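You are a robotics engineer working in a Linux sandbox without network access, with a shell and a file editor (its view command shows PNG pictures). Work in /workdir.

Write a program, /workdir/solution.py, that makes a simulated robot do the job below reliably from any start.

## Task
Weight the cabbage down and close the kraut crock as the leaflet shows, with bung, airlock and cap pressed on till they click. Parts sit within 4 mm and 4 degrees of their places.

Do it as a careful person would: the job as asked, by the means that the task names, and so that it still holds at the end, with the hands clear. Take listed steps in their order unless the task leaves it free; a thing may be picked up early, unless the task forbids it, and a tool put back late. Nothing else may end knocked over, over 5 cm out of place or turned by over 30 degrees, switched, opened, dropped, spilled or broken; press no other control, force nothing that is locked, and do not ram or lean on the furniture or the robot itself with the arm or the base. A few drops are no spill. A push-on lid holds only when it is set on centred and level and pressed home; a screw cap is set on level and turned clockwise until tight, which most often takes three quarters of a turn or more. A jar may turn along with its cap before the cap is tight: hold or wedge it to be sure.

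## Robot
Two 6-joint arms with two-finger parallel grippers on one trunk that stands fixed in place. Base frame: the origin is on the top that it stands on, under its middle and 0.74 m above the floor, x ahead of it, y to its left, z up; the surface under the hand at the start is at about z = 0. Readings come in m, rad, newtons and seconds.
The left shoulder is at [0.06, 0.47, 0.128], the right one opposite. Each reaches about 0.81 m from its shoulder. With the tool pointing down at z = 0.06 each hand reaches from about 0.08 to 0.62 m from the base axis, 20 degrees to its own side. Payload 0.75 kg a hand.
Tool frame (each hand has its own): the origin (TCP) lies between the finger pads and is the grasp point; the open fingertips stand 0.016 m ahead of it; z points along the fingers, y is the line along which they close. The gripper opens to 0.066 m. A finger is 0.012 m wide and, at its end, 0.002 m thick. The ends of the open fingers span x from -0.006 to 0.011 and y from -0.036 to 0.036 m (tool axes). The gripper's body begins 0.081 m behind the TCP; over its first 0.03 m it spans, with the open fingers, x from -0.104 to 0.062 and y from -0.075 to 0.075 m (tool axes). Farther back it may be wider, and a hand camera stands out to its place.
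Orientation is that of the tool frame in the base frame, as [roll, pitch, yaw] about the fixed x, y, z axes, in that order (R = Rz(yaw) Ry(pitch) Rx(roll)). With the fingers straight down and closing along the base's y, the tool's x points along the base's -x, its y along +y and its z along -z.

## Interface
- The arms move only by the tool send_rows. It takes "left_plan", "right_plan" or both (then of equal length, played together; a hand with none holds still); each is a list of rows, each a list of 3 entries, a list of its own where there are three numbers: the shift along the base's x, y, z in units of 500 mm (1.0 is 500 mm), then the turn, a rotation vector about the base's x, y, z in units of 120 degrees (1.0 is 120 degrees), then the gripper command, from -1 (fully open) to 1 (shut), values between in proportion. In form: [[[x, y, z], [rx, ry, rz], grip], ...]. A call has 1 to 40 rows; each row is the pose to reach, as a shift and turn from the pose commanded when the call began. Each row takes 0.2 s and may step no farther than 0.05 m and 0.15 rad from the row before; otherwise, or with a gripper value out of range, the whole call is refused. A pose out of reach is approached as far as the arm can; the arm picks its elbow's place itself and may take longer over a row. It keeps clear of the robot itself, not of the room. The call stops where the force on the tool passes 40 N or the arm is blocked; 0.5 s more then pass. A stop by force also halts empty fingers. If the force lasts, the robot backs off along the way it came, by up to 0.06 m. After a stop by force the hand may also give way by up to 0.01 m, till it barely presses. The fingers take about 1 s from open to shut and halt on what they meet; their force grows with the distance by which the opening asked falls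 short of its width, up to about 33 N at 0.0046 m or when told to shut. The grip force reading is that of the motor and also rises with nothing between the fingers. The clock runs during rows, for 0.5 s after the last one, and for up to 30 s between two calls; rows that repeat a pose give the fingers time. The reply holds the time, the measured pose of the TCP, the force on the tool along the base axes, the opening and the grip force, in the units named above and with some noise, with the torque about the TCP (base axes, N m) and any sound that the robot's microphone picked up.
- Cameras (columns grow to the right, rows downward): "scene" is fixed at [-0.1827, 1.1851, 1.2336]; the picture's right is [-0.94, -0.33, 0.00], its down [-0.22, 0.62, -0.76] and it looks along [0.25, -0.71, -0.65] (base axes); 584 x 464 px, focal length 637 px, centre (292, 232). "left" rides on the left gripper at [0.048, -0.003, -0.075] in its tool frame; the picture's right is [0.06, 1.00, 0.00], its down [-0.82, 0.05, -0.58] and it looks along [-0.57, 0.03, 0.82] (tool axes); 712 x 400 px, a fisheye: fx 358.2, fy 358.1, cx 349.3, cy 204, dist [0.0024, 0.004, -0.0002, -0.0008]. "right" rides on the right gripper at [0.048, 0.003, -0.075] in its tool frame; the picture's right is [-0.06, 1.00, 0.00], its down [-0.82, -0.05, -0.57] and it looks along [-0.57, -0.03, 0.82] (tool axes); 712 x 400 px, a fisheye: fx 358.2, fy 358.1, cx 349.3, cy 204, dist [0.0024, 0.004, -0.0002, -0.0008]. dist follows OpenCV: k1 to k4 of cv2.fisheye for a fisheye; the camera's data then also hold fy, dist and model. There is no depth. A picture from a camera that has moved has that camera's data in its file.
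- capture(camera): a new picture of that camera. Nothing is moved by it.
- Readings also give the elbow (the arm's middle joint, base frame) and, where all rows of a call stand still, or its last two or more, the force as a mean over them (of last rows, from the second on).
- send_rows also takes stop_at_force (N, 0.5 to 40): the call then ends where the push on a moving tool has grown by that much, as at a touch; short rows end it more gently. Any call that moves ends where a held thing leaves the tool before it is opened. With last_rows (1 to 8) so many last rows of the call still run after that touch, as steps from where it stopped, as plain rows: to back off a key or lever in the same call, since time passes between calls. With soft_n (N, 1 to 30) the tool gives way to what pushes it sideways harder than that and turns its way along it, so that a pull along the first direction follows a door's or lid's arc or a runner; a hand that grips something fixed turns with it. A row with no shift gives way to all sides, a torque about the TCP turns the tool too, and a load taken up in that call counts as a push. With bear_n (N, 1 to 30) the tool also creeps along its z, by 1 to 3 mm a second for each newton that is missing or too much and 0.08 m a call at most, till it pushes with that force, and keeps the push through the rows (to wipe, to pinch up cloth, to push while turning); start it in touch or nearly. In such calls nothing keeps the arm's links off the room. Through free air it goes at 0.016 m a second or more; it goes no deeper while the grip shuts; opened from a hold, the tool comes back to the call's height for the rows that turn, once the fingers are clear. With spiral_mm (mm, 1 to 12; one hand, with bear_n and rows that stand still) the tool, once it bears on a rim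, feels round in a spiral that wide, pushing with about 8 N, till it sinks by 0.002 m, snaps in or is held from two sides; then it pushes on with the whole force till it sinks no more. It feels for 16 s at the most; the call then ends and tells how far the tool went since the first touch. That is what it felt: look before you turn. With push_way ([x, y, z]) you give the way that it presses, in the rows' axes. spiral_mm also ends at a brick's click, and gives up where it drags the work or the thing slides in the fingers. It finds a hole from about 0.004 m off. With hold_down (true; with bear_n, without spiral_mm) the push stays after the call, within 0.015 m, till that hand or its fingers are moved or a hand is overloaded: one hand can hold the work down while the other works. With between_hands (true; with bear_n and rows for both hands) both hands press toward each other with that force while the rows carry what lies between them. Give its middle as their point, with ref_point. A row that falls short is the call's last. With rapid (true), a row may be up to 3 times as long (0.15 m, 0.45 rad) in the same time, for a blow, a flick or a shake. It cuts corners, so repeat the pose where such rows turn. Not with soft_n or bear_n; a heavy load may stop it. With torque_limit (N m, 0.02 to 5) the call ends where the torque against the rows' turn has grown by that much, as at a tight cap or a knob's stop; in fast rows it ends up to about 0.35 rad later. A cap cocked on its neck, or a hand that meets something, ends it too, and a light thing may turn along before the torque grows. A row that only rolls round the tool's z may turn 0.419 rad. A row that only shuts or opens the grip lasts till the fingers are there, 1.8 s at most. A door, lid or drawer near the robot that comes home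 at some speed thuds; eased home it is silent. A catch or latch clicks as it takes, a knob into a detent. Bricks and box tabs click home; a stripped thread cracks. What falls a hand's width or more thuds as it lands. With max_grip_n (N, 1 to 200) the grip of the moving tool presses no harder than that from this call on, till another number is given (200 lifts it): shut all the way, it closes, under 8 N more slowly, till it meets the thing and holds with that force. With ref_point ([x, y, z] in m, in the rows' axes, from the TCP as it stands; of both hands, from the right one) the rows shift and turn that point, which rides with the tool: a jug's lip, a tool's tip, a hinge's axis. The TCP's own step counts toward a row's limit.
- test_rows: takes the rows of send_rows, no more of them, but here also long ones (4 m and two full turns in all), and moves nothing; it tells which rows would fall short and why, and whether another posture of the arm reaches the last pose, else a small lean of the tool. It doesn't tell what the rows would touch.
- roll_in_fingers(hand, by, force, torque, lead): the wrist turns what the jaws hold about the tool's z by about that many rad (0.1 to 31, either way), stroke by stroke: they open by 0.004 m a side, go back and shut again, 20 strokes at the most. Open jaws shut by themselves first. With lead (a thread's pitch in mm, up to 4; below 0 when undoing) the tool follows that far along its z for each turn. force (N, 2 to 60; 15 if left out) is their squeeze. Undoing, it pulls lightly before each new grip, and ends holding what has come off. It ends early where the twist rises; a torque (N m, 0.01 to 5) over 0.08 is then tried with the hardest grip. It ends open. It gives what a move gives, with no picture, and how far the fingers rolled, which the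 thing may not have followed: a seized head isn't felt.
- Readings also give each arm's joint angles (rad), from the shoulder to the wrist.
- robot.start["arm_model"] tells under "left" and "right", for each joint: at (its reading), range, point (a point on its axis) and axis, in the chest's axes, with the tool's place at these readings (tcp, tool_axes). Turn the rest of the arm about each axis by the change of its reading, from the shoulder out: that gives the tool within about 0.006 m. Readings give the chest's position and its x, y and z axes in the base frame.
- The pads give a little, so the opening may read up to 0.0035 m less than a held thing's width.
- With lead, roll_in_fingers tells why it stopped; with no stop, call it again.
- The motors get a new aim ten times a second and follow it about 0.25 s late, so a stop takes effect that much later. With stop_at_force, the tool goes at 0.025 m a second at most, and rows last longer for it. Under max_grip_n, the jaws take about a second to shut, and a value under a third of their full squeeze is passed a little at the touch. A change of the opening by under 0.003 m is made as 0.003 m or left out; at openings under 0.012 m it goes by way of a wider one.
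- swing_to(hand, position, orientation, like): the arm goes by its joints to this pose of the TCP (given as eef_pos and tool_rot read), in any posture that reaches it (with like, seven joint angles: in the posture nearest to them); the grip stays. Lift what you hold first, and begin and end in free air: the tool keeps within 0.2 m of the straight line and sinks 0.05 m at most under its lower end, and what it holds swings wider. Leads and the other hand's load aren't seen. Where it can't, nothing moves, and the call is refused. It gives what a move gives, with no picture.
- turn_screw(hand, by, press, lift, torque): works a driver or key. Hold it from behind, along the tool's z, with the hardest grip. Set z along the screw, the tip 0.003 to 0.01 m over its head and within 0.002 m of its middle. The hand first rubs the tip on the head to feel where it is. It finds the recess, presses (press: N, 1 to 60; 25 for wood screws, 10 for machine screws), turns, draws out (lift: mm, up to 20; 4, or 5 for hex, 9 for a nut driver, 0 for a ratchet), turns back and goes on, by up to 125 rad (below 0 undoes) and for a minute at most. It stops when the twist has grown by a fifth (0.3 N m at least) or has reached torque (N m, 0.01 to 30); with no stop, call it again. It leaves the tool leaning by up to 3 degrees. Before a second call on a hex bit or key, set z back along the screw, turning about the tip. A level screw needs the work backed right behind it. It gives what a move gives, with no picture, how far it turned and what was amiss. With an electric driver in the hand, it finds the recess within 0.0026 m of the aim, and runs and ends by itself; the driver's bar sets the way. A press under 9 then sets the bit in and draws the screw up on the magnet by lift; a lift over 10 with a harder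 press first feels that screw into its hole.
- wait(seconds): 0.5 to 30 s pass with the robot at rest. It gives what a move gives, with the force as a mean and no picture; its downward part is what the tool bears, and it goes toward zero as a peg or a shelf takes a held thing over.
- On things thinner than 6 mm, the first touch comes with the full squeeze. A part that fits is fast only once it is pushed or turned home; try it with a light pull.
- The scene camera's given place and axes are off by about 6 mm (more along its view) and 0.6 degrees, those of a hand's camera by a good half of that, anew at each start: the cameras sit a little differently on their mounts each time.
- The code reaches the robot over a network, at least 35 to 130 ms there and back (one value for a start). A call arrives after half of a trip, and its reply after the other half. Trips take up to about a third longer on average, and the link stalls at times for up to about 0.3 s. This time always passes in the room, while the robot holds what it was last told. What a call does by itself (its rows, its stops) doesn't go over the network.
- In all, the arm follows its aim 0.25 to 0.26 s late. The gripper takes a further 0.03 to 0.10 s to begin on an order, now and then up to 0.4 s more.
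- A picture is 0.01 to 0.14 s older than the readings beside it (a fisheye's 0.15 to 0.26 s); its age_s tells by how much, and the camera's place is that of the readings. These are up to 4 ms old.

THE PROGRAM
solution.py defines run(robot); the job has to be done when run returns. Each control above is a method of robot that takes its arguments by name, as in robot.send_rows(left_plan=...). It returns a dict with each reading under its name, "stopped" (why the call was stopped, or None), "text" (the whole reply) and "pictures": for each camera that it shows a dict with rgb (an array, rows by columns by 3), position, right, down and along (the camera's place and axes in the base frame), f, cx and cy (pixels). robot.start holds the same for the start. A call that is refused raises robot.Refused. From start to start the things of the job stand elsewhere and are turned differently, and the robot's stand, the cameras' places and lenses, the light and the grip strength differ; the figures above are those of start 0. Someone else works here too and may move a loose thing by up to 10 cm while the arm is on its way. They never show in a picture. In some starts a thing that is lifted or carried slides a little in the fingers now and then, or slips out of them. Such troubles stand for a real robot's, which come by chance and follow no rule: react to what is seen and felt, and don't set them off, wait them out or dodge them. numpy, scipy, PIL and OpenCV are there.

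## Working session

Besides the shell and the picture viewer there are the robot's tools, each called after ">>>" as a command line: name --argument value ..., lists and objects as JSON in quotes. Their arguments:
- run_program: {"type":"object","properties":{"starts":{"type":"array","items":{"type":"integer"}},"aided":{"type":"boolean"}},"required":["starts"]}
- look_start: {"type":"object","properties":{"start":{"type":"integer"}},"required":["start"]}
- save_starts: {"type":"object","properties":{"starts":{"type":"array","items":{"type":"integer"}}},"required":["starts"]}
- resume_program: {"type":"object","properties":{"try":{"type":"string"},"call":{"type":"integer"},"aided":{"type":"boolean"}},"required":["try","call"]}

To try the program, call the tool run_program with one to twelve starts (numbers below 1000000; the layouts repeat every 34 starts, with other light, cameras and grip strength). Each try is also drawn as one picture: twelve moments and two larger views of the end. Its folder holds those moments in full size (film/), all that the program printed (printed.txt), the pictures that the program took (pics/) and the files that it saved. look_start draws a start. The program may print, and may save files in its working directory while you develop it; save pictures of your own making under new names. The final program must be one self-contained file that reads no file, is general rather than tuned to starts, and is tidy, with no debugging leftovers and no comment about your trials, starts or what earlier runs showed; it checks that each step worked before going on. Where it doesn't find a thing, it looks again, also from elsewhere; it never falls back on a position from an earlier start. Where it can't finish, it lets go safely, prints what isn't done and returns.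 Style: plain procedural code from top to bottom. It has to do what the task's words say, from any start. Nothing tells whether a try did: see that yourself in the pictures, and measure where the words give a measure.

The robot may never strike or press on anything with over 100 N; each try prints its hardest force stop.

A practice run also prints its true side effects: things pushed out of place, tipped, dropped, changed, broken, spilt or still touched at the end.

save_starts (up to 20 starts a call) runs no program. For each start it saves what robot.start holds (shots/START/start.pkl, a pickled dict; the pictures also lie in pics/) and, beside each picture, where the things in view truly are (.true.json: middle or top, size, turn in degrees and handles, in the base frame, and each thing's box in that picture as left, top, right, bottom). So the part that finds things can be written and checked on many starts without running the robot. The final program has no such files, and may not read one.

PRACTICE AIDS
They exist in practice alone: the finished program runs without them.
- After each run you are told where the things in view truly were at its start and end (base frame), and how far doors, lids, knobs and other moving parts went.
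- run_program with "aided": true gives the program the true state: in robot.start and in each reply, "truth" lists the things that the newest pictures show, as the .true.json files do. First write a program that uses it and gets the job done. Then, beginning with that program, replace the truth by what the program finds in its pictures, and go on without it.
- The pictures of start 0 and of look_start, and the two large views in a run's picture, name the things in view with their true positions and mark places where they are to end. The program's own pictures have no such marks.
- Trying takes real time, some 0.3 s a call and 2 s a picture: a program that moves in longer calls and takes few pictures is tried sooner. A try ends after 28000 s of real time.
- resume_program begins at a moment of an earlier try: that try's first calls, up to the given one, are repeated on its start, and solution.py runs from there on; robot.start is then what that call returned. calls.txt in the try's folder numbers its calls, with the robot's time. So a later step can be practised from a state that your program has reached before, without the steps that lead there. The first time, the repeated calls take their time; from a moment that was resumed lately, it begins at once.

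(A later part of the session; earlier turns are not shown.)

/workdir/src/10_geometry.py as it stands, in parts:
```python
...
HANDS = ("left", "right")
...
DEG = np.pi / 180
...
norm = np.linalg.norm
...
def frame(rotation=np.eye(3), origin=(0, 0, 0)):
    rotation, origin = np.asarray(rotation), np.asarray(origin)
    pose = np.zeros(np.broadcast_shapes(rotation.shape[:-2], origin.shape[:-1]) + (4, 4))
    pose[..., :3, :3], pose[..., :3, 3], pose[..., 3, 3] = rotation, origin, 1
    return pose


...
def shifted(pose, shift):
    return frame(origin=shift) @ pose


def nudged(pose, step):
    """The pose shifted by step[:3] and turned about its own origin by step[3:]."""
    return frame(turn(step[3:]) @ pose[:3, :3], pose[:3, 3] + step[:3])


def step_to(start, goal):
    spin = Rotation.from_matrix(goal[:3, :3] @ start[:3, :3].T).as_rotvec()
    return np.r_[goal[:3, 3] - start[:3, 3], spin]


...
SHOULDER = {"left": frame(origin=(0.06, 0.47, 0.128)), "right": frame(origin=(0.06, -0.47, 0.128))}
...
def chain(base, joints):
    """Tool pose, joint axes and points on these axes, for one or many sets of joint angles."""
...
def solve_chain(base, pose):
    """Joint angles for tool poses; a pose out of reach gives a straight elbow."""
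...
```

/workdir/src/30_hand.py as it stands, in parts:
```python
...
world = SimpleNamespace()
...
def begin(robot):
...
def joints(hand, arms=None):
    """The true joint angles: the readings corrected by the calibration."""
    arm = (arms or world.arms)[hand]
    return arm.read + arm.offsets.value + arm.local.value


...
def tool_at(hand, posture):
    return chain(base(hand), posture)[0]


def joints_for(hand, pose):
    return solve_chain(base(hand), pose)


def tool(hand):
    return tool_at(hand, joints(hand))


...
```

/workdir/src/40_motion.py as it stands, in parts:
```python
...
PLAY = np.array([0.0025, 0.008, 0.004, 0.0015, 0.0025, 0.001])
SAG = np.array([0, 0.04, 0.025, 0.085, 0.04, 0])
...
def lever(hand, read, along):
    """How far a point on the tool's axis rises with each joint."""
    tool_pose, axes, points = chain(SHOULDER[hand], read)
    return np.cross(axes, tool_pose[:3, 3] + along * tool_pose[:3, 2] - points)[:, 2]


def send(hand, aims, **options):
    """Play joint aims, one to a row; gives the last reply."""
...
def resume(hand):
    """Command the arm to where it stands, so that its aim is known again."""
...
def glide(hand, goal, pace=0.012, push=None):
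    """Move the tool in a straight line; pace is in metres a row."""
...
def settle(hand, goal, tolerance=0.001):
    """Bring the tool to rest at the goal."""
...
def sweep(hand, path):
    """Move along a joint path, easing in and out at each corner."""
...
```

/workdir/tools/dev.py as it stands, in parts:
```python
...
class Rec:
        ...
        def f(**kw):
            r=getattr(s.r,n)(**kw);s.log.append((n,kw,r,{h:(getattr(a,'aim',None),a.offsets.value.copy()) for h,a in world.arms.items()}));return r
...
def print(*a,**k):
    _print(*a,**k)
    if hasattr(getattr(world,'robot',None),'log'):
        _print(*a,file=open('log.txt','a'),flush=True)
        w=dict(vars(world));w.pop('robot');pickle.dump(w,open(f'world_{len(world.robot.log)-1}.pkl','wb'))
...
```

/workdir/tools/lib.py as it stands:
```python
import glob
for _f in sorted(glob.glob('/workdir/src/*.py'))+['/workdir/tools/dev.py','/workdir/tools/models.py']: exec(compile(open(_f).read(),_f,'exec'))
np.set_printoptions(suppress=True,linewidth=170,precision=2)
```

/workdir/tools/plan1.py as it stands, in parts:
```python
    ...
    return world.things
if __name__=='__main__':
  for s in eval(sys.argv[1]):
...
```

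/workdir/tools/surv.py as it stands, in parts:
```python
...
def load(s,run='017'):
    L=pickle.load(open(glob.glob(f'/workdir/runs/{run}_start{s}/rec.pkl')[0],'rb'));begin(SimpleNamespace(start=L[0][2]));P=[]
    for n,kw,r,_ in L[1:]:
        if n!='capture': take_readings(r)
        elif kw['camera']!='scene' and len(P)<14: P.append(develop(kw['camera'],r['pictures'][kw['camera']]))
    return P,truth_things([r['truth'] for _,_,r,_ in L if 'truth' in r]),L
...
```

```bash
cd /workdir && cat > /tmp/a.py <<'E'
exec(open('/workdir/tools/lib.py').read())
import sys
L=pickle.load(open(f'/workdir/runs/{sys.argv[1]}/rec.pkl','rb'));h=sys.argv[4]
np.set_printoptions(precision=1)
def read(r): return solve_chain(SHOULDER[h],frame(Rotation.from_euler('xyz',r[h+'_tool_rot']).as_matrix(),r[h+'_eef_pos']))
pa=pr=None
for i in range(int(sys.argv[2]),int(sys.argv[3])):
    n,kw,r,A=L[i]
    if h+'_plan' not in kw: continue
    aim=A[h][0];q=read(r)
    if pa is not None: print(i,len(kw[h+'_plan']),'daim',(aim-pa)*1e3,'dq',(q-pr)*1e3,'lag',(aim-q-SAG*lever(h,q,-0.1))*1e3,'dzaim %.1f dz %.1f'%((chain(SHOULDER[h],aim)[0][2,3]-chain(SHOULDER[h],pa)[0][2,3])*1e3,(chain(SHOULDER[h],q)[0][2,3]-chain(SHOULDER[h],pr)[0][2,3])*1e3),r['time'])
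    pa,pr=aim,q
print(q)
E
python /tmp/a.py 023_start232 399 416 right; python /tmp/a.py 023_start232 310 336 right
```

```text
401 33 daim [  679.8   177.9 -1025.2  -630.8     2.9  1878.1] dq [  678.    133.4 -1000.9  -629.9    -2.3  1885. ] lag [  2.9  23.4 -30.8  -7.6  23.4   1.3] dzaim 221.9 dz 230.0 828.7
402 3 daim [ -3.2   3.   23.2   3.4 -13.8  -5.9] dq [ -2.1  -0.1  33.5   4.9 -22.7  -5.7] lag [  1.8  26.5 -41.1  -9.2  32.3   1.1] dzaim -9.6 dz -11.0 829.9
405 3 daim [ -0.3  -5.2  45.   -1.6 -38.4  -7. ] dq [  0.4   1.4  31.1  -1.8 -28.6  -4.1] lag [  1.1  20.  -27.1  -9.   22.4  -1.9] dzaim -10.8 dz -10.3 831.6
406 2 daim [-0.8  2.4 -8.  -0.3  5.  -1.4] dq [ 0.  -0.  -1.6  0.1  4.7 -0.5] lag [  0.2  22.4 -33.5  -9.4  22.7  -2.9] dzaim 1.3 dz 0.1 832.6
407 2 daim [-0.7  2.4  0.  -0.4  0.  -1.3] dq [-1.7  1.1 -2.1  1.8  1.4 -2.8] lag [  1.2  23.8 -31.4 -11.6  21.4  -1.4] dzaim -1.5 dz 0.1 833.6
408 2 daim [ 2.   2.   0.  -0.9 -0.  -0.3] dq [ 0.4  2.1 -0.4 -5.  -2.3  1.7] lag [  2.8  23.7 -31.   -7.5  23.7  -3.3] dzaim -1.2 dz -0.9 834.5
409 2 daim [ 1.   1.3 -0.   3.2  0.  -0.9] dq [ 1.4  3.8  1.6  0.1 -2.3 -3.3] lag [  2.3  21.3 -32.6  -4.4  26.   -0.9] dzaim -0.7 dz -2.7 835.6
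410 3 daim [ -1.3 -23.7  50.1   3.1 -39.4  -3.2] dq [ -0.4   2.6  31.7   4.6 -30.8  -4. ] lag [  1.4  -5.  -14.2  -5.9  17.4  -0.1] dzaim -1.7 dz -11.0 836.8
411 3 daim [ -0.5 -10.9  48.9   2.1 -41.5  -4. ] dq [ -1.4  -7.8  54.1   4.7 -46.8  -7.4] lag [  2.4  -8.1 -19.3  -8.4  22.7   3.3] dzaim -8.8 dz -12.2 837.9
412 2 daim [  0.    6.3   8.3   1.8 -10.2  -2.8] dq [ -0.3  -0.7   6.4   4.8 -12.1  -5.3] lag [  2.7  -1.1 -17.4 -11.5  24.6   5.9] dzaim -6.0 dz -0.7 838.9
413 4 daim [0. 0. 0. 0. 0. 0.] dq [-0.8 -1.3  1.5  2.1  0.3 -3.4] lag [  3.5   0.2 -18.9 -13.7  24.4   9.2] dzaim 0.0 dz 0.2 845.1
414 5 daim [  -1.1   36.2 -137.4   -2.1  107.8    6.5] dq [   0.5   25.3 -118.4  -10.2  107.2   14.2] lag [  1.9  11.1 -38.   -5.5  25.    1.4] dzaim 22.3 dz 21.0 846.6
415 4 daim [0. 0. 0. 0. 0. 0.] dq [ 0.1  6.  -8.1 -2.3  4.9  0.7] lag [  1.7   5.2 -29.9  -3.2  20.1   0.7] dzaim 0.0 dz -0.9 852.8
[ 1.2  0.5  0.9  0.1  1.1 -0.2]
311 34 daim [  104.9    81.2  -131.6  -308.2   115.5 -2448.8] dq [  103.5   102.8  -177.4  -306.5   152.2 -2447.5] lag [  5.4   7.2  -7.6  -5.    2.2 -10.1] dzaim -9.8 dz -8.8 690.3
312 2 daim [  1.  -30.5  50.7  -2.9 -35.    3.7] dq [  1.7  -1.6  43.5  -4.  -35.6  -1. ] lag [  4.7 -21.6  -0.4  -3.8   2.8  -5.4] dzaim 2.9 dz -12.0 691.2
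315 2 daim [-10.1  -3.1  14.3  17.4 -10.8   6.3] dq [-3.6 -1.5  2.   8.1 -0.8  4.6] lag [ -1.7 -23.2  11.9   5.4  -7.2  -3.7] dzaim -3.0 dz -0.0 692.8
316 2 daim [-0.2 -4.2  4.7  1.3 -3.1  0.2] dq [ -0.9  -5.2  16.6   6.9 -15.3  -1.7] lag [ -1.1 -22.2  -0.   -0.2   5.   -1.8] dzaim 1.0 dz -2.0 693.8
317 2 daim [ 0.5 -2.3 -7.6 -3.4  7.2  0.8] dq [ -0.3  -4.  -18.5  -0.5  20.2   1.2] lag [ -0.3 -20.6  10.9  -3.   -8.   -2.2] dzaim 3.7 dz 7.7 694.8
318 2 daim [ 1.  -0.9 11.8 -1.3 -9.8  0.4] dq [  0.3  -0.2  19.2  -0.5 -15.2   3.1] lag [  0.3 -21.4   3.5  -3.8  -2.7  -5. ] dzaim -2.9 dz -5.7 695.7
319 2 daim [ 0.3 -0.9 -9.2 -0.7  2.2 -1.8] dq [-0.9 -1.2 -5.1 -1.9 -1.8 -1.9] lag [  1.5 -21.1  -0.5  -2.6   1.3  -4.9] dzaim 3.7 dz 2.7 696.7
320 3 daim [  1.6  -5.8  27.2  -0.2 -15.1   3.1] dq [  0.9 -12.3  38.2  -0.5 -27.9   3.6] lag [  2.2 -14.6 -11.5  -2.3  14.2  -5.4] dzaim -5.2 dz -4.4 697.9
321 3 daim [  0.2  -5.7  22.8  -0.2 -14.9   3.9] dq [ -0.2  -9.2  29.8  -1.  -20.1   4.7] lag [  2.6 -11.2 -18.5  -1.5  19.4  -6.2] dzaim -3.7 dz -3.8 699.0
322 3 daim [  0.4   2.1  16.8   0.6 -11.5   2.6] dq [-0.5  0.5 -1.9  1.4  4.1  0.2] lag [ 3.5 -9.6  0.3 -2.3  3.8 -3.8] dzaim -6.5 dz 0.1 700.2
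323 3 daim [ 0.9  7.4  4.3 -0.2 -0.1  0.4] dq [  0.8  -2.1  23.1  -0.8 -12.4   2.3] lag [  3.6  -0.1 -18.5  -1.7  16.1  -5.7] dzaim -6.0 dz -6.2 701.4
324 3 daim [ -0.  -19.1  33.8  -1.3 -27.9   5.2] dq [ -0.1  -3.2  18.7   0.3 -16.9   3.9] lag [  3.7 -16.   -3.4  -3.3   5.1  -4.4] dzaim 1.2 dz -3.7 702.5
325 3 daim [  0.   -5.3  18.8  -0.8 -15.8   3. ] dq [  0.4  -6.9  14.   -1.7 -13.1   1.4] lag [  3.3 -14.4   1.5  -2.4   2.4  -2.8] dzaim -2.5 dz 0.0 703.7
326 3 daim [-0.5 10.2  4.1  1.  -0.2  0.5] dq [ -0.1  -8.4  16.9  -0.2 -14.2   0.9] lag [  2.9   4.1 -11.2  -1.2  16.5  -3.2] dzaim -7.6 dz -0.1 704.8
327 3 daim [-0.1 14.3 -5.2  1.   5.9  0.1] dq [  1.4   7.6 -14.2  -3.9  12.2   5.9] lag [ 1.4 10.9 -2.2  3.7 10.2 -9. ] dzaim -7.1 dz -0.1 706.0
328 3 daim [-1.6  3.9  9.7  3.5 -2.6 -1.9] dq [-0.2  1.2 -1.9 -0.1  0.9 -2.2] lag [ 0.  13.5  9.4  7.3  6.7 -8.7] dzaim -5.8 dz -0.1 707.2
329 3 daim [-0.8  3.9  4.   0.9 -0.6  0.1] dq [ -0.7  -8.   15.7   2.1 -12.6   1.8] lag [ -0.1  25.4  -2.2   6.1  18.7 -10.4] dzaim -3.8 dz -0.1 708.3
330 3 daim [-0.2  3.9 -5.   0.9  5.8  0.1] dq [-0.1  1.7 -4.   0.5  6.8 -0.3] lag [ -0.3  27.6  -3.3   6.5  17.6 -10. ] dzaim -0.9 dz 0.0 709.5
331 3 daim [-0.2  4.   2.5  0.9  1.1  0. ] dq [ -1.    6.2 -12.4   2.9  10.5  -4. ] lag [ 0.6 25.5 11.6  4.4  8.2 -6.1] dzaim -3.4 dz -0.0 710.6
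332 3 daim [ 0.5  4.  10.6 -0.1 -4.   0. ] dq [ 0.1 -1.7  4.  -0.8 -4.  -0.5] lag [ 0.9 31.2 18.3  5.1  8.3 -5.6] dzaim -5.9 dz -0.1 711.8
333 3 daim [0.3 3.9 2.8 0.6 0.9 0.3] dq [-0.2 -0.4  0.8  0.1 -0.4 -0.2] lag [ 1.5 35.5 20.4  5.6  9.6 -5.1] dzaim -3.4 dz 0.0 713.0
334 3 daim [0.5 4.  2.4 0.6 1.2 0.3] dq [-0.3  0.1 -0.4  1.  -0.2 -0.5] lag [ 2.2 39.5 23.2  5.3 11.  -4.4] dzaim -3.3 dz 0.1 714.1
335 3 daim [0.5 4.1 1.9 0.3 1.6 0.3] dq [  0.1  -4.3  12.2  -0.3 -11.2  -0.8] lag [ 2.6 47.8 12.9  5.9 23.8 -3.4] dzaim -3.2 dz -1.1 715.3
[ 1.3  0.7  0.7 -0.1  1.4 -2.6]
```

```bash
cd /workdir && cat > tools/lagdata.py <<'E'
exec(open('/workdir/tools/lib.py').read())
import sys
out={}
for d in sorted(glob.glob('/workdir/runs/02[13]_start*')):
    L=pickle.load(open(d+'/rec.pkl','rb'));rows=[];P={}
    for i,(n,kw,r,A) in enumerate(L):
        for h in HANDS:
            if h+'_plan' not in kw and kw.get('hand')!=h: continue
            q=solve_chain(SHOULDER[h],frame(Rotation.from_euler('xyz',r[h+'_tool_rot']).as_matrix(),r[h+'_eef_pos']))
            T,ax,pt=chain(SHOULDER[h],q);J=np.hstack([np.cross(ax,T[:3,3]-pt),ax]);tau=J@np.r_[r[h+'_contact_force'],r[h+'_torque']]
            aim=A[h][0]
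            if h in P and not r['stopped']: rows.append(dict(i=i,h=h,n=len(kw.get(h+'_plan',[])),aim=aim,q=q,pa=P[h][0],pq=P[h][1],tau=tau,ptau=P[h][2],lev=lever(h,q,-0.1),grip=r[h+'_grasp_force'],kw=kw))
            P[h]=(aim,q,tau)
    out[d.split('/')[-1]]=rows
pickle.dump(out,open('/tmp/lag.pkl','wb'))
E
python tools/lagdata.py; cat > /tmp/b.py <<'E'
exec(open('/workdir/tools/lib.py').read())
D=pickle.load(open('/tmp/lag.pkl','rb'));np.set_printoptions(precision=2)
for d,rows in D.items():
    o=d[4:]
    for h in HANDS:
        R=[r for r in rows if r['h']==h and r['n']>=8]
        o+=' |'+h[0]
        for j in (0,1,2,4):
            S=[r for r in R if abs(r['q'][j]-r['pq'][j])>0.1]
            t=np.array([-r['tau'][j] for r in S]);lev=np.array([abs(r['lev'][j]) for r in S])
            p,m=t[t>0],t[t<0]
            o+=f' j{j} {np.median(np.abs(t)):.2f}' 
            if j==1:
                lo=lev<0.25;hi=lev>0.38
                o+=f'({np.median(np.abs(t[lo])):.2f},{np.median(np.abs(t[hi])) if hi.any() else 0:.2f})'
    print(o)
E
python /tmp/b.py
```

```text
start170 |l j0 0.29 j1 0.96(0.37,1.64) j2 2.10 j4 0.61 |r j0 0.25 j1 0.61(0.51,0.49) j2 1.89 j4 0.52
start173 |l j0 0.20 j1 0.59(0.37,0.64) j2 2.25 j4 1.35 |r j0 0.22 j1 0.79(0.05,1.34) j2 2.00 j4 1.19
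start175 |l j0 0.29 j1 1.27(0.75,1.93) j2 2.59 j4 0.93 |r j0 0.17 j1 0.58(0.19,0.82) j2 1.73 j4 0.97
start177 |l j0 0.29 j1 0.93(0.19,0.94) j2 1.44 j4 0.82 |r j0 0.28 j1 1.13(0.40,1.38) j2 1.82 j4 0.66
start178 |l j0 0.25 j1 0.58(0.22,1.01) j2 2.37 j4 1.30 |r j0 0.23 j1 0.45(0.19,0.82) j2 2.26 j4 1.29
start180 |l j0 0.27 j1 0.62(0.27,0.71) j2 1.16 j4 0.65 |r j0 0.30 j1 0.40(0.34,1.07) j2 2.07 j4 1.16
start181 |l j0 0.19 j1 0.58(0.20,0.66) j2 2.28 j4 1.39 |r j0 0.31 j1 0.89(0.54,1.27) j2 2.02 j4 1.26
start182 |l j0 0.36 j1 0.76(0.22,0.86) j2 1.90 j4 0.47 |r j0 0.19 j1 0.55(0.31,1.28) j2 2.10 j4 0.78
start183 |l j0 0.19 j1 1.09(1.01,0.92) j2 2.00 j4 0.65 |r j0 0.29 j1 0.63(0.43,0.89) j2 2.09 j4 1.18
start184 |l j0 0.36 j1 1.12(1.09,1.70) j2 2.36 j4 1.12 |r j0 0.26 j1 0.46(0.25,1.26) j2 2.22 j4 1.00
start185 |l j0 0.26 j1 0.79(0.62,0.65) j2 2.12 j4 0.67 |r j0 0.30 j1 0.74(0.45,1.39) j2 2.35 j4 1.18
start186 |l j0 0.28 j1 1.15(0.41,1.66) j2 2.26 j4 0.77 |r j0 0.21 j1 0.72(0.33,1.59) j2 1.73 j4 1.04
start221 |l j0 0.28 j1 0.89(0.18,1.14) j2 2.05 j4 1.12 |r j0 0.30 j1 0.90(0.52,1.13) j2 2.20 j4 1.18
start222 |l j0 0.25 j1 0.60(0.39,0.60) j2 2.69 j4 1.39 |r j0 0.39 j1 0.97(0.54,1.05) j2 2.25 j4 0.86
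start223 |l j0 0.23 j1 0.61(0.35,1.12) j2 2.26 j4 0.70 |r j0 0.28 j1 0.56(0.16,0.56) j2 2.16 j4 0.98
start224 |l j0 0.27 j1 0.38(0.20,0.80) j2 2.44 j4 1.26 |r j0 0.34 j1 0.47(0.27,1.47) j2 2.66 j4 1.18
start225 |l j0 0.32 j1 1.13(0.58,1.85) j2 2.23 j4 1.30 |r j0 0.18 j1 0.52(0.37,1.07) j2 2.06 j4 1.29
start226 |l j0 0.25 j1 1.14(0.31,1.86) j2 2.56 j4 1.75 |r j0 0.21 j1 1.13(0.14,1.41) j2 1.95 j4 0.81
start227 |l j0 0.23 j1 1.01(0.62,1.33) j2 2.09 j4 0.96 |r j0 0.26 j1 0.48(0.38,0.97) j2 2.23 j4 1.17
start228 |l j0 0.24 j1 0.67(0.16,1.63) j2 2.14 j4 1.23 |r j0 0.31 j1 0.59(0.18,1.30) j2 2.53 j4 1.24
start229 |l j0 0.29 j1 0.85(0.80,0.82) j2 1.81 j4 0.75 |r j0 0.29 j1 0.66(0.38,0.89) j2 2.57 j4 1.32
start230 |l j0 0.18 j1 1.01(0.22,1.49) j2 1.85 j4 1.31 |r j0 0.21 j1 0.74(0.37,1.48) j2 2.22 j4 1.25
start231 |l j0 0.34 j1 1.02(0.92,1.16) j2 2.30 j4 1.04 |r j0 0.35 j1 0.65(0.29,0.88) j2 2.62 j4 1.25
start232 |l j0 0.16 j1 0.60(0.91,0.90) j2 1.84 j4 0.68 |r j0 0.38 j1 1.14(0.42,1.52) j2 2.16 j4 0.75
```

```bash
cd /workdir && cat > /tmp/b.py <<'E'
exec(open('/workdir/tools/lib.py').read())
D=pickle.load(open('/tmp/lag.pkl','rb'));np.set_printoptions(precision=1)
ALL={j:[] for j in range(6)}
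for k,(d,rows) in enumerate(D.items()):
    for h in HANDS:
        R=[r for r in rows if r['h']==h]
        for j in range(6):
            last=None
            for r in R:
                dq=r['q']-r['pq']
                if np.abs(dq).max()>0.5 or r['n']>12 or r['n']==0: last=None;continue
                lag=r['aim']-r['q']-SAG*r['lev']
                if abs(dq[j])>(0.012 if j<3 else 0.02) and abs(r['tau'][1])<4:
                    if last and last[0]*dq[j]<0 and np.abs(r['q']-last[2]).max()<0.35 and r['i']-last[3]<8:
                        ALL[j].append((k,HANDS.index(h),np.sign(dq[j])*(lag[j]-last[1])/2*1e3,abs(r['lev'][j]),r['q'][2],np.sign(dq[j]),(lag[j]+last[1])/2*1e3))
                    last=(dq[j],lag[j],r['q'],r['i'])
for j in range(6):
    A=np.array(ALL[j])
    if not len(A): continue
    print('joint',j,len(A))
    e=np.quantile(A[:,3],np.linspace(0,1,8))
    for a,b in zip(e,e[1:]):
        S=A[(A[:,3]>=a)&(A[:,3]<=b)];print('   lever %.2f-%.2f'%(a,b),len(S),'half',np.quantile(S[:,2],[.1,.25,.5,.75,.9]),'centre',np.quantile(S[:,6],[.1,.5,.9]))
A=np.array(ALL[1])
for k,d in enumerate(D):
    print(d,[ (lambda S:(len(S),round(np.median(S[:,2]/S[:,3]),0) if len(S) else 0))(A[(A[:,0]==k)&(A[:,1]==h)]) for h in (0,1)])
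E
python /tmp/b.py
```

```text
joint 0 6
   lever 0.00-0.00 6 half [2.  2.4 2.8 3.5 4.1] centre [-0.8  0.6  2.7]
   lever 0.00-0.00 6 half [2.  2.4 2.8 3.5 4.1] centre [-0.8  0.6  2.7]
   lever 0.00-0.00 6 half [2.  2.4 2.8 3.5 4.1] centre [-0.8  0.6  2.7]
   lever 0.00-0.00 6 half [2.  2.4 2.8 3.5 4.1] centre [-0.8  0.6  2.7]
   lever 0.00-0.00 6 half [2.  2.4 2.8 3.5 4.1] centre [-0.8  0.6  2.7]
   lever 0.00-0.00 6 half [2.  2.4 2.8 3.5 4.1] centre [-0.8  0.6  2.7]
   lever 0.00-0.00 6 half [2.  2.4 2.8 3.5 4.1] centre [-0.8  0.6  2.7]
joint 1 199
   lever 0.19-0.24 29 half [ 6.1  7.2  8.8 10.3 11.1] centre [-4.3 -0.7  3.4]
   lever 0.24-0.27 28 half [ 7.7  8.5  9.7 10.1 11.7] centre [-3.7 -0.1  1.8]
   lever 0.27-0.32 28 half [ 7.5  8.8  9.6 11.  12.3] centre [-2.9  0.4  2.8]
   lever 0.32-0.36 29 half [ 8.9  9.9 11.1 12.1 13.9] centre [-3.3 -1.   0.7]
   lever 0.36-0.39 28 half [ 9.4 10.9 11.7 12.9 14.9] centre [-5.1 -0.4  2.2]
   lever 0.39-0.45 28 half [11.5 12.4 13.1 14.  14.7] centre [-3.8 -2.   1.1]
   lever 0.45-0.59 29 half [ 9.5 12.8 14.4 16.2 17.5] centre [-8.6 -1.5  1.9]
joint 2 323
   lever 0.17-0.23 47 half [4.6 5.7 7.5 8.8 9.7] centre [-5.  -1.9  1.3]
   lever 0.23-0.25 47 half [4.2 5.3 6.6 7.7 9.2] centre [-5.  -1.3  1.7]
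   lever 0.25-0.26 47 half [4.9 6.2 7.  8.3 9.8] centre [-4.4 -1.6  1.1]
   lever 0.26-0.29 47 half [2.2 4.2 6.  7.8 9.9] centre [-4.7 -1.9  1.3]
   lever 0.29-0.30 47 half [1.1 2.8 5.3 7.8 9.4] centre [-8.5 -2.9  1.7]
   lever 0.30-0.31 47 half [-0.1  2.   4.1  7.  10.6] centre [-10.5  -2.6   3. ]
   lever 0.31-0.35 47 half [0.  3.8 5.9 7.7 9.5] centre [-11.   -0.4   5.6]
joint 3 19
   lever 0.01-0.02 3 half [-4.6 -4.6 -4.5  0.1  2.9] centre [-0.6  1.1  1.7]
   lever 0.02-0.03 3 half [0.1 0.4 0.8 2.9 4.1] centre [-1.7 -0.7  2.6]
   lever 0.03-0.03 2 half [-0.   0.2  0.5  0.8  1. ] centre [-7.  -4.3 -1.7]
   lever 0.03-0.04 3 half [0.5 1.5 3.  3.3 3.5] centre [-4.3 -0.1  0.1]
   lever 0.04-0.05 2 half [-2.6 -2.4 -2.1 -1.7 -1.5] centre [-1.4 -1.2 -1. ]
   lever 0.05-0.06 3 half [4.4 4.7 5.3 5.7 6. ] centre [-3.6 -3.1  1.9]
   lever 0.06-0.08 3 half [0.9 1.1 1.5 2.  2.3] centre [1.3 2.6 3.2]
joint 4 258
   lever 0.00-0.00 37 half [-1.6  0.5  2.2  4.1  5.9] centre [-2.4  0.7  4.4]
   lever 0.00-0.00 37 half [0.5 2.4 3.2 5.  6.6] centre [-3.9  1.   3.7]
   lever 0.00-0.01 37 half [-0.2  0.9  2.8  4.5  5.9] centre [-3.5  0.1  3.8]
   lever 0.01-0.01 36 half [-0.7  0.7  2.2  3.7  4.9] centre [-1.5  1.2  6.7]
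   lever 0.01-0.02 37 half [-0.3  1.1  2.9  5.   5.6] centre [-5.4 -0.   2.5]
   lever 0.02-0.03 37 half [-0.8  1.3  4.5  5.6  6.4] centre [-2.3  1.3  7.6]
   lever 0.03-0.06 37 half [-1.5  0.5  3.5  4.7  6.1] centre [-2.9  0.3  2.8]
joint 5 20
   lever 0.00-0.00 3 half [0.5 1.6 3.6 4.9 5.7] centre [-0.4  0.   5.4]
   lever 0.00-0.00 4 half [-3.  -2.  -0.7  1.8  5. ] centre [-3.7 -2.7  0.2]
   lever 0.00-0.00 4 half [-2.  -0.7  3.2  6.6  6.9] centre [-2.   0.2  2.6]
   lever 0.00-0.00 2 half [2.6 2.7 2.9 3.1 3.3] centre [-0.2  2.2  4.5]
   lever 0.00-0.00 3 half [-0.3  0.4  1.5  2.3  2.8] centre [-3.2 -2.7 -0.3]
   lever 0.00-0.00 3 half [0.9 1.9 3.7 4.2 4.6] centre [-3.4 -2.8  5.8]
   lever 0.00-0.00 3 half [1.6 1.7 1.8 2.9 3.5] centre [-3.7  0.8  5.8]
021_start170 [(1, np.float64(30.0)), (0, 0)]
021_start173 [(4, np.float64(32.0)), (6, np.float64(28.0))]
021_start175 [(3, np.float64(35.0)), (8, np.float64(34.0))]
021_start177 [(4, np.float64(34.0)), (5, np.float64(29.0))]
021_start178 [(4, np.float64(35.0)), (6, np.float64(25.0))]
021_start180 [(4, np.float64(38.0)), (5, np.float64(32.0))]
021_start181 [(5, np.float64(33.0)), (4, np.float64(36.0))]
021_start182 [(4, np.float64(36.0)), (5, np.float64(30.0))]
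021_start183 [(4, np.float64(30.0)), (5, np.float64(27.0))]
021_start184 [(2, np.float64(36.0)), (6, np.float64(32.0))]
021_start185 [(3, np.float64(34.0)), (4, np.float64(38.0))]
021_start186 [(5, np.float64(33.0)), (4, np.float64(32.0))]
023_start221 [(3, np.float64(29.0)), (4, np.float64(37.0))]
023_start222 [(5, np.float64(36.0)), (2, np.float64(33.0))]
023_start223 [(3, np.float64(26.0)), (7, np.float64(32.0))]
023_start224 [(0, 0), (1, np.float64(27.0))]
023_start225 [(3, np.float64(43.0)), (4, np.float64(31.0))]
023_start226 [(4, np.float64(30.0)), (4, np.float64(33.0))]
023_start227 [(5, np.float64(38.0)), (6, np.float64(29.0))]
023_start228 [(4, np.float64(34.0)), (4, np.float64(30.0))]
023_start229 [(3, np.float64(33.0)), (8, np.float64(33.0))]
023_start230 [(2, np.float64(25.0)), (5, np.float64(28.0))]
023_start231 [(5, np.float64(33.0)), (9, np.float64(34.0))]
023_start232 [(3, np.float64(34.0)), (4, np.float64(37.0))]
```

```bash
cd /workdir && cat > /tmp/b.py <<'E'
exec(open('/workdir/tools/lib.py').read())
D=pickle.load(open('/tmp/lag.pkl','rb'));np.set_printoptions(precision=1)
E_={k:[] for k in (1,2,4,8,16,32,64)};S=[]
for d,rows in D.items():
    for h in HANDS:
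        R=[r for r in rows if r['h']==h and r['n']>0]
        x=np.array([step_to(chain(SHOULDER[h],r['q'])[0],chain(SHOULDER[h],r['aim']-SAG*r['lev'])[0]) for r in R])*1e3
        l=np.array([(r['aim']-r['q']) for r in R])*1e3
        x=np.c_[x,l[:,0],l[:,5]];S.append(x)
        for k in E_: E_[k].append(x[k:]-x[:-k])
for k in E_: print(k,1.48*np.median(np.abs(np.vstack(E_[k])),0))
S=np.vstack(S);print(np.median(S,0),1.48*np.median(np.abs(S-np.median(S,0)),0))
# still calls
Z_=[]
for d,rows in D.items():
    for r in rows:
        if r['n']==4 and np.abs(r['aim']-r['pa']).max()==0: Z_.append(step_to(chain(SHOULDER[r['h']],r['pq'])[0],chain(SHOULDER[r['h']],r['q'])[0])*1e3)
print(len(Z_),np.std(Z_,0))
E
python /tmp/b.py
```

```text
1 [0.8 0.9 2.6 6.2 4.  3.  1.6 3.5]
2 [ 1.2  1.4  4.7 10.3  6.6  4.4  2.5  4.7]
4 [ 1.8  1.8  6.4 13.6  9.3  5.4  3.5  5.6]
8 [ 2.   2.   8.  16.  10.4  5.6  4.   6.1]
16 [ 2.   2.1  8.4 16.6 10.6  5.8  4.1  6. ]
32 [ 1.9  2.   8.3 16.1 10.5  5.8  3.9  6.1]
64 [ 1.8  1.9  9.  17.  10.9  5.9  4.   6.3]
[-0.3 -0.1 -3.9 -0.7  3.5  0.3 -0.  -0.4] [ 1.4  1.4  5.2 13.   7.5  4.3  3.   4.4]
601 [0.4 0.4 1.1 2.6 2.2 2.4]
```

```bash
cd /workdir && cat > tools/fric.py <<'E'
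exec(open('/workdir/tools/lib.py').read())
from scipy.optimize import least_squares
D=pickle.load(open('/tmp/lag.pkl','rb'));np.set_printoptions(precision=4)
C=[]
for k,(d,rows) in enumerate(D.items()):
    for r in rows:
        if r['n']==0: continue
        h=r['h'];S=chain(SHOULDER[h],r['pa'])[0]
        P=np.array([nudged(S,np.r_[np.array(x[0])*.5,np.array(x[1])*120*DEG]) for x in r['kw'][h+'_plan']])
        A=solve_chain(SHOULDER[h],P)
        if np.abs(A[-1]-r['aim']).max()>1e-4: continue
        if r['grip']>5 and r['n']<=3: continue
        A=np.vstack([np.tile(A[:1],(40,1)),A])[-40:] if len(A)<40 else A
        T,ax,pt=chain(SHOULDER[h],r['q'])
        lev=lambda al:np.cross(ax,T[:3,3]+al*T[:3,2]-pt)[:,2]
        elbow=np.cross(ax,pt[2]-pt)[:,2];wrist=np.cross(ax,pt[3]-pt)[:,2]
        C.append((A,r['pq'],r['q'],lev(-.1),lev(0),wrist,elbow,r['grip']>5,k*2+HANDS.index(h),r['n']))
A,pq,q,l1,l0,wr,el,held,who,n=map(np.array,zip(*C));print(len(A))
def sim(j,p,sel=slice(None)):
    sag=p[0]+p[1]*l0[sel,j]+p[2]*wr[sel,j]*(j in(1,2))+p[3]*el[sel,j]*(j==1);h=p[4]+p[5]*np.abs(sag)
    x=pq[sel,j]
    for a in A[sel,:,j].T: x=np.clip(x,a-sag-h,a-sag+h)
    return x
for j in range(6):
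    p0=np.array([0,SAG[j],0,0,PLAY[j],0.05]);f=lambda p:(sim(j,p)-q[:,j])*1e3
    s=least_squares(lambda p:np.r_[f(p),p[[2,3,5]]*0.1],p0,loss='soft_l1',f_scale=2,x_scale=[.001,.01,.01,.01,.001,.1])
    old=lambda:(lambda sag,x:[x:=np.clip(x,a-sag-PLAY[j],a-sag+PLAY[j]) for a in A[:,:,j].T][-1])(SAG[j]*l1[:,j],pq[:,j])
    def g(p):
        sag=p[0]*l1[:,j];h=p[1]+p[2]*np.abs(l1[:,j]);x=pq[:,j]
        for a in A[:,:,j].T: x=np.clip(x,a-sag-h,a-sag+h)
        return (x-q[:,j])*1e3
    s2=least_squares(g,[SAG[j],PLAY[j],0.001],loss='soft_l1',f_scale=2)
    mad=lambda e:round(1.48*np.median(np.abs(e)),2)
    print(j,'full',s.x,mad(f(s.x)),'| simple',s2.x,mad(s2.fun),'| old',mad(g([SAG[j],PLAY[j],0])))
    if j in(1,2):
        out=[]
        for w in range(48):
            m=(who==w)&~held;ss=least_squares(lambda p:g([s2.x[0]*p[0],s2.x[1]*p[1],s2.x[2]*p[1]])[m],[1.,1.],loss='soft_l1',f_scale=2);out.append(ss.x)
        print('   per arm sag, play quantiles',np.quantile(out,[0,.1,.5,.9,1],axis=0).T.round(2).tolist())
        print('   residual by elbow angle',[(a,mad(s2.fun[(q[:,2]>a)&(q[:,2]<a+.3)]),round(np.median(s2.fun[(q[:,2]>a)&(q[:,2]<a+.3)]),1)) for a in(.4,.7,1,1.3,1.6,1.9,2.2)])
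E
python tools/fric.py 2>&1 | sed 's/np.float64//g'
```

```text
4201
0 full [-0.0001 -0.3513 -0.      0.      0.0025  0.0022] 1.91 | simple [0.     0.0025 0.001 ] 1.91 | old 1.92
1 full [-0.0022  0.0109  0.0165  0.024   0.0017  0.6305] 2.62 | simple [ 0.038  -0.0009  0.03  ] 2.91 | old 5.12
   per arm sag, play quantiles [[0.74, 0.88, 0.96, 1.06, 1.28], [0.81, 0.88, 0.96, 1.04, 1.14]]
   residual by elbow angle [(0.4, (6.91), (-2.7)), (0.7, (3.2), (-0.3)), (1, (2.38), (-0.2)), (1.3, (2.53), (0.4)), (1.6, (2.78), (0.2)), (1.9, (2.6), (0.2)), (2.2, (3.45), (0.9))]
2 full [0.001  0.0097 0.022  0.     0.0044 0.3317] 3.39 | simple [0.0278 0.0043 0.0097] 3.44 | old 4.67
   per arm sag, play quantiles [[0.8, 0.88, 0.96, 1.15, 1.55], [0.72, 0.78, 0.97, 1.14, 1.3]]
   residual by elbow angle [(0.4, (10.26), (-0.5)), (0.7, (6.46), (-0.9)), (1, (4.44), (0.0)), (1.3, (3.6), (-0.1)), (1.6, (2.96), (-0.1)), (1.9, (2.82), (0.2)), (2.2, (2.57), (0.1))]
3 full [0.0001 0.0375 0.     0.     0.002  0.2298] 2.54 | simple [0.0751 0.002  0.0173] 2.54 | old 2.72
4 full [-0.0002  0.0164 -0.     -0.      0.003  -0.0378] 3.48 | simple [ 0.0321  0.0031 -0.0019] 3.47 | old 3.5
5 full [-0.0002  0.0312 -0.      0.      0.0029 -0.0822] 3.85 | simple [0.     0.0029 0.001 ] 3.84 | old 4.14
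```

```bash
cd /workdir && cat >> tools/fric.py <<'E'
# residual in Cartesian terms where all of joints 1,2,4 moved
SG=np.array([0,.038,.0278,.075,.032,0]);H0=np.array([.0025,-.0009,.0043,.002,.003,.0029]);H1=np.array([0,.03,.0097,.017,0,0])
x=pq.copy();sag=SG*l1;h=H0+H1*np.abs(l1)
for a in A.transpose(1,0,2): x=np.clip(x,a-sag-h,a-sag+h)
mv=np.abs(q-pq)>0.02
for j in (0,5,1,2):
    e=(q-x)[:,j]*1e3;o=[]
    for k in(1,2,3,5,8,15):
        m=mv[k:,j]&mv[:-k,j]&(who[k:]==who[:-k])&(np.abs(e[k:])<15)&(np.abs(e[:-k])<15);o.append(round(np.corrcoef(e[k:][m],e[:-k][m])[0,1],2))
    print(j,'sd',e[mv[:,j]].std().round(2),'autocorr',o)
m=mv[:,[0,1,2,4]].all(1)
E_=np.array([step_to(chain(SHOULDER['left'],a)[0],chain(SHOULDER['left'],b)[0]) for a,b in zip(x[m],q[m])])*1e3
print(m.sum(),np.median(E_,0),1.48*np.median(np.abs(E_-np.median(E_,0)),0))
E
python tools/fric.py 2>&1 | sed 's/np.float64//g' | tail -5
```

```text
0 sd 3.71 autocorr [(0.04), (0.02), (0.04), (0.03), (0.04), (0.0)]
5 sd 5.82 autocorr [(0.04), (-0.03), (0.03), (0.04), (0.04), (-0.02)]
1 sd 4.22 autocorr [(0.33), (0.17), (0.07), (0.08), (0.01), (0.12)]
2 sd 5.45 autocorr [(0.13), (0.08), (0.06), (0.04), (0.08), (0.07)]
1943 [-0.1275  0.0099  0.1719 -0.0412 -0.4591 -0.0562] [0.7327 0.6501 0.9108 2.8378 2.6928 3.0809]
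```

```bash
cd /workdir && cat > tools/ctl.py <<'E'
# offline test of the joint control against the fitted friction model
exec(open('/workdir/tools/lib.py').read())
import sys
R=np.random.default_rng(1)
class Fake:
    def __init__(s,q):
        s.q=q.copy();s.cmd=chain(SHOULDER['right'],q)[0];s.ks=R.normal(1,.06,6);s.kh=R.normal(1,.08,6);s.n=0
        s.start=s.reply()
    def reply(s):
        T=chain(SHOULDER['right'],s.q)[0];r={'stopped':None,'text':''}
        for h in HANDS: r|={h+'_tool_rot':Rotation.from_matrix(T[:3,:3]).as_euler('xyz'),h+'_eef_pos':T[:3,3],h+'_width':.02,h+'_grasp_force':30,h+'_contact_force':[0,0,0]}
        return r
    def go(s,P,noise):
        a=solve_chain(SHOULDER['right'],nudged(P,noise));T,ax,pt=chain(SHOULDER['right'],s.q)
        L=lambda p:np.cross(ax,p-pt)[:,2];l0,wr,el=L(T[:3,3]),L(pt[3]),L(pt[2])
        sag=np.array([0,-.0022+.0109*l0[1]+.0165*wr[1]+.024*el[1],.001+.0097*l0[2]+.022*wr[2],.0375*l0[3],.0164*l0[4],0])*s.ks
        h=(np.array([.0025,.0017,.0044,.002,.003,.0029])+np.array([0,.63,.33,.23,0,0])*np.abs(sag))*s.kh
        s.q=np.clip(s.q,a-sag-h,a-sag+h)
    def noise(s): return R.normal(0,1,6)*([.00045]*3+[.0025]*3)
    def send_rows(s,right_plan):
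        n=s.noise();s.n+=1
        for x in right_plan: P=nudged(s.cmd,np.r_[np.array(x[0])*.5,np.array(x[1])*120*DEG]);s.go(P,n)
        s.cmd=P;return s.reply()
    def swing_to(s,hand,position,orientation):
        s.cmd=frame(Rotation.from_euler('xyz',orientation).as_matrix(),position);s.go(s.cmd,np.zeros(6));return s.reply()
POST=[(1.2,.4,1.,.1,1.1,-.2),(1.3,.7,.8,-.2,1.3,-2.6),(1.1,.1,1.6,0,1.4,2.2),(.9,.1,1.9,1.2,1.1,-1.8),(.5,.4,2.,0,.9,0)]
def test(N=60):
    for q in POST:
        q=np.array(q);S=[];Lw=[];calls=[]
        for _ in range(N):
            f=Fake(q+R.normal(0,.2,6)*(1,.3,.3,1,.3,1)+(0,-.1,.2,0,0,0));begin(f);h='right';resume(h);G=tool_at(h,q)
            sweep(h,[joints(h),joints_for(h,shifted(G,.005*Z))]);glide(h,G)
            G=shifted(G,R.normal(0,.0015,3)-.007*Z);n=f.n;settle(h,G);calls.append(f.n-n);S.append(step_to(G,tool(h)))
            for k in range(5):
                A=G.copy();A[2,3]=tool(h)[2,3]-.003;follow(h,[joints_for(h,A)]*2);Lw.append(step_to(A,tool(h)))
        S,Lw=np.array(S)*1e3,np.array(Lw)*1e3;Q=lambda x:np.quantile(x,[.5,.95,1]).round(1)
        print(q[2],'settle calls %.1f'%np.mean(calls),'xy',Q(norm(S[:,:2],axis=1)),'z',Q(np.abs(S[:,2])),'| lower xy',Q(norm(Lw[:,:2],axis=1)),'z',np.quantile(Lw[:,2],[0,.05,.5,.95,1]).round(1))
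if __name__=='__main__': test()
E
export OMP_NUM_THREADS=1 OPENBLAS_NUM_THREADS=1; python tools/ctl.py
cat > /tmp/c.py <<'E'
__name__='x';exec(open('/workdir/tools/ctl.py').read())
PLAY = np.array([0.0025, 0.0, 0.0043, 0.002, 0.003, 0.0025])
SAG = np.array([0, 0.038, 0.028, 0.075, 0.032, 0])
DRAG = np.array([0, 0.74, 0.35, 0.2, 0, 0])
def follow(hand, postures, push=None):
    arm, aims, start = world.arms[hand], [], joints(hand)
    error, lead, last = start - arm.read, arm.lead, start
    for posture in postures:
        sag = SAG * lever(hand, posture - error, -0.1)
        play = K*(PLAY + DRAG * np.abs(sag))
        lead = lead + (np.sign(posture - last) * play - lead) * np.minimum(np.abs(posture - last) / W, 1)
        aims.append(posture - error + sag + lead + arm.bias)
        last = posture
    reply = send(hand, aims + aims[-1:])
    lag = arm.aim - arm.read - sag - arm.bias
    held = np.abs(joints(hand) - start) < 0.003
    lead = np.where(held, np.clip(lag, -play, play), lead)
    arm.bias = np.clip(arm.bias + GAIN * (lag - lead), -0.015, 0.015)
    arm.lead = lead
    return reply
for K,W,GAIN in ((1,.004,.15),(.9,.004,.15),(.9,.002,.15),(.8,.004,.15),(.9,.004,.3),(.9,.004,0.05)):
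    print(K,W,GAIN);test(40)
E
python /tmp/c.py
```

```text
1.0 settle calls 3.1 xy [0.6 0.9 1.3] z [1.  3.1 4.4] | lower xy [0.7 1.4 2. ] z [-7.6 -4.4 -0.8  2.4  3.4]
0.8 settle calls 3.5 xy [0.5 1.  1.3] z [1.2 3.4 3.9] | lower xy [0.6 1.2 1.9] z [-8.  -3.8 -0.3  3.   3.5]
1.6 settle calls 1.7 xy [0.5 0.8 0.9] z [0.9 1.7 2. ] | lower xy [0.5 1.1 1.4] z [-2.1 -1.   0.5  1.7  2.9]
1.9 settle calls 1.8 xy [0.6 0.9 1. ] z [0.8 1.5 1.9] | lower xy [0.6 1.2 2. ] z [-3.  -0.7  0.4  1.5  2.7]
2.0 settle calls 1.7 xy [0.6 1.  1. ] z [0.3 1.1 1.4] | lower xy [0.9 1.9 3.2] z [-1.6 -1.1  0.2  1.1  2. ]
1 0.004 0.15
1.0 settle calls 1.8 xy [0.5 0.9 0.9] z [0.6 1.3 1.5] | lower xy [0.5 1.2 1.9] z [-5.  -2.7 -0.3  2.2  3. ]
0.8 settle calls 1.9 xy [0.4 0.8 0.9] z [0.7 1.7 2.7] | lower xy [0.5 1.2 1.9] z [-5.1 -2.7 -0.2  2.3  3.3]
1.6 settle calls 1.3 xy [0.5 0.9 1. ] z [0.5 1.3 1.7] | lower xy [0.5 1.1 1.6] z [-2.5 -1.5 -0.   1.2  2.3]
1.9 settle calls 1.2 xy [0.6 0.9 0.9] z [0.4 1.1 1.4] | lower xy [0.5 1.1 1.6] z [-2.  -1.  -0.1  0.8  1.1]
2.0 settle calls 1.3 xy [0.5 0.9 1. ] z [0.3 1.  1.6] | lower xy [0.7 1.5 2.3] z [-1.8 -1.2 -0.1  0.8  1.7]
0.9 0.004 0.15
1.0 settle calls 1.7 xy [0.5 0.8 0.9] z [0.8 1.8 1.9] | lower xy [0.6 1.2 1.4] z [-5.  -2.2 -0.1  3.   3.4]
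0.8 settle calls 2.4 xy [0.4 0.8 0.9] z [0.7 1.6 1.7] | lower xy [0.5 1.1 1.7] z [-4.8 -3.5 -0.3  2.9  3.4]
1.6 settle calls 1.4 xy [0.5 0.8 0.9] z [0.6 1.4 1.5] | lower xy [0.5 1.1 1.3] z [-2.7 -1.5  0.3  1.6  2.6]
1.9 settle calls 1.3 xy [0.5 0.9 0.9] z [0.5 1.1 1.4] | lower xy [0.5 1.1 1.6] z [-1.8 -0.6  0.2  1.1  2. ]
2.0 settle calls 1.3 xy [0.5 0.9 2.4] z [0.5 1.1 1.3] | lower xy [0.7 1.4 2.4] z [-1.7 -1.   0.   1.   1.4]
0.9 0.002 0.15
1.0 settle calls 1.5 xy [0.4 0.9 0.9] z [0.8 1.5 1.7] | lower xy [0.5 1.1 1.8] z [-4.2 -2.1 -0.   2.6  3.3]
0.8 settle calls 1.7 xy [0.5 0.9 1.1] z [0.9 1.8 2.2] | lower xy [0.5 1.1 1.5] z [-4.1 -2.7 -0.2  2.8  3.3]
1.6 settle calls 1.3 xy [0.5 0.7 0.8] z [0.6 1.3 1.5] | lower xy [0.5 1.  1.7] z [-2.  -1.1  0.3  1.4  2.2]
1.9 settle calls 1.2 xy [0.5 0.9 0.9] z [0.3 1.4 1.8] | lower xy [0.5 1.  1.3] z [-3.  -0.9  0.2  1.1  2.1]
2.0 settle calls 1.1 xy [0.6 0.9 1. ] z [0.3 0.9 1.1] | lower xy [0.6 1.5 2.3] z [-1.7 -0.9  0.1  0.9  1.6]
0.8 0.004 0.15
1.0 settle calls 2.2 xy [0.5 1.  1.8] z [0.8 1.7 2.3] | lower xy [0.6 1.3 1.8] z [-5.2 -2.7 -0.3  1.8  3.1]
0.8 settle calls 2.6 xy [0.4 0.9 1. ] z [0.9 1.8 2.4] | lower xy [0.5 1.1 1.8] z [-6.9 -3.6  0.1  3.   3.7]
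1.6 settle calls 1.4 xy [0.6 0.9 0.9] z [0.7 1.4 1.8] | lower xy [0.5 1.1 1.4] z [-3.2 -1.   0.6  1.7  3. ]
1.9 settle calls 1.5 xy [0.5 0.9 0.9] z [0.6 1.3 1.4] | lower xy [0.5 1.1 1.4] z [-1.9 -0.6  0.6  1.4  2.5]
2.0 settle calls 1.5 xy [0.5 0.9 0.9] z [0.5 1.2 1.5] | lower xy [0.7 1.6 2.3] z [-1.1 -0.7  0.3  1.3  2.2]
0.9 0.004 0.3
1.0 settle calls 1.9 xy [0.5 0.8 0.9] z [0.3 1.4 1.8] | lower xy [0.6 1.3 1.6] z [-5.  -2.4 -0.1  2.7  3. ]
0.8 settle calls 2.2 xy [0.5 0.9 1.2] z [0.8 1.9 2.6] | lower xy [0.6 1.2 1.7] z [-6.7 -3.2 -0.3  3.   3.6]
1.6 settle calls 1.3 xy [0.5 0.9 1. ] z [0.5 1.5 1.8] | lower xy [0.5 1.2 1.7] z [-2.5 -1.5  0.2  1.4  2.5]
1.9 settle calls 1.2 xy [0.5 0.9 1. ] z [0.6 1.2 1.6] | lower xy [0.6 1.2 1.6] z [-2.3 -0.9  0.2  1.1  2.4]
2.0 settle calls 1.4 xy [0.5 0.9 1. ] z [0.4 0.9 1.4] | lower xy [0.6 1.6 2.3] z [-1.9 -1.   0.1  1.1  2.1]
0.9 0.004 0.05
1.0 settle calls 1.9 xy [0.5 0.8 0.8] z [1.  1.6 1.6] | lower xy [0.5 1.2 1.8] z [-4.2 -2.5 -0.2  2.9  3.3]
0.8 settle calls 2.1 xy [0.5 0.9 0.9] z [0.6 1.5 2.2] | lower xy [0.5 1.2 1.6] z [-5.8 -3.3 -0.3  3.   3.4]
1.6 settle calls 1.1 xy [0.5 0.8 0.9] z [0.4 1.5 1.6] | lower xy [0.5 1.  1.8] z [-2.1 -0.9  0.5  1.5  2.2]
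1.9 settle calls 1.4 xy [0.5 0.9 0.9] z [0.5 1.5 1.7] | lower xy [0.5 1.1 1.5] z [-1.1 -0.7  0.5  1.7  2.2]
2.0 settle calls 1.4 xy [0.5 0.9 0.9] z [0.3 0.9 1.3] | lower xy [0.7 1.6 2.2] z [-1.8 -0.8  0.   1.1  1.5]
```

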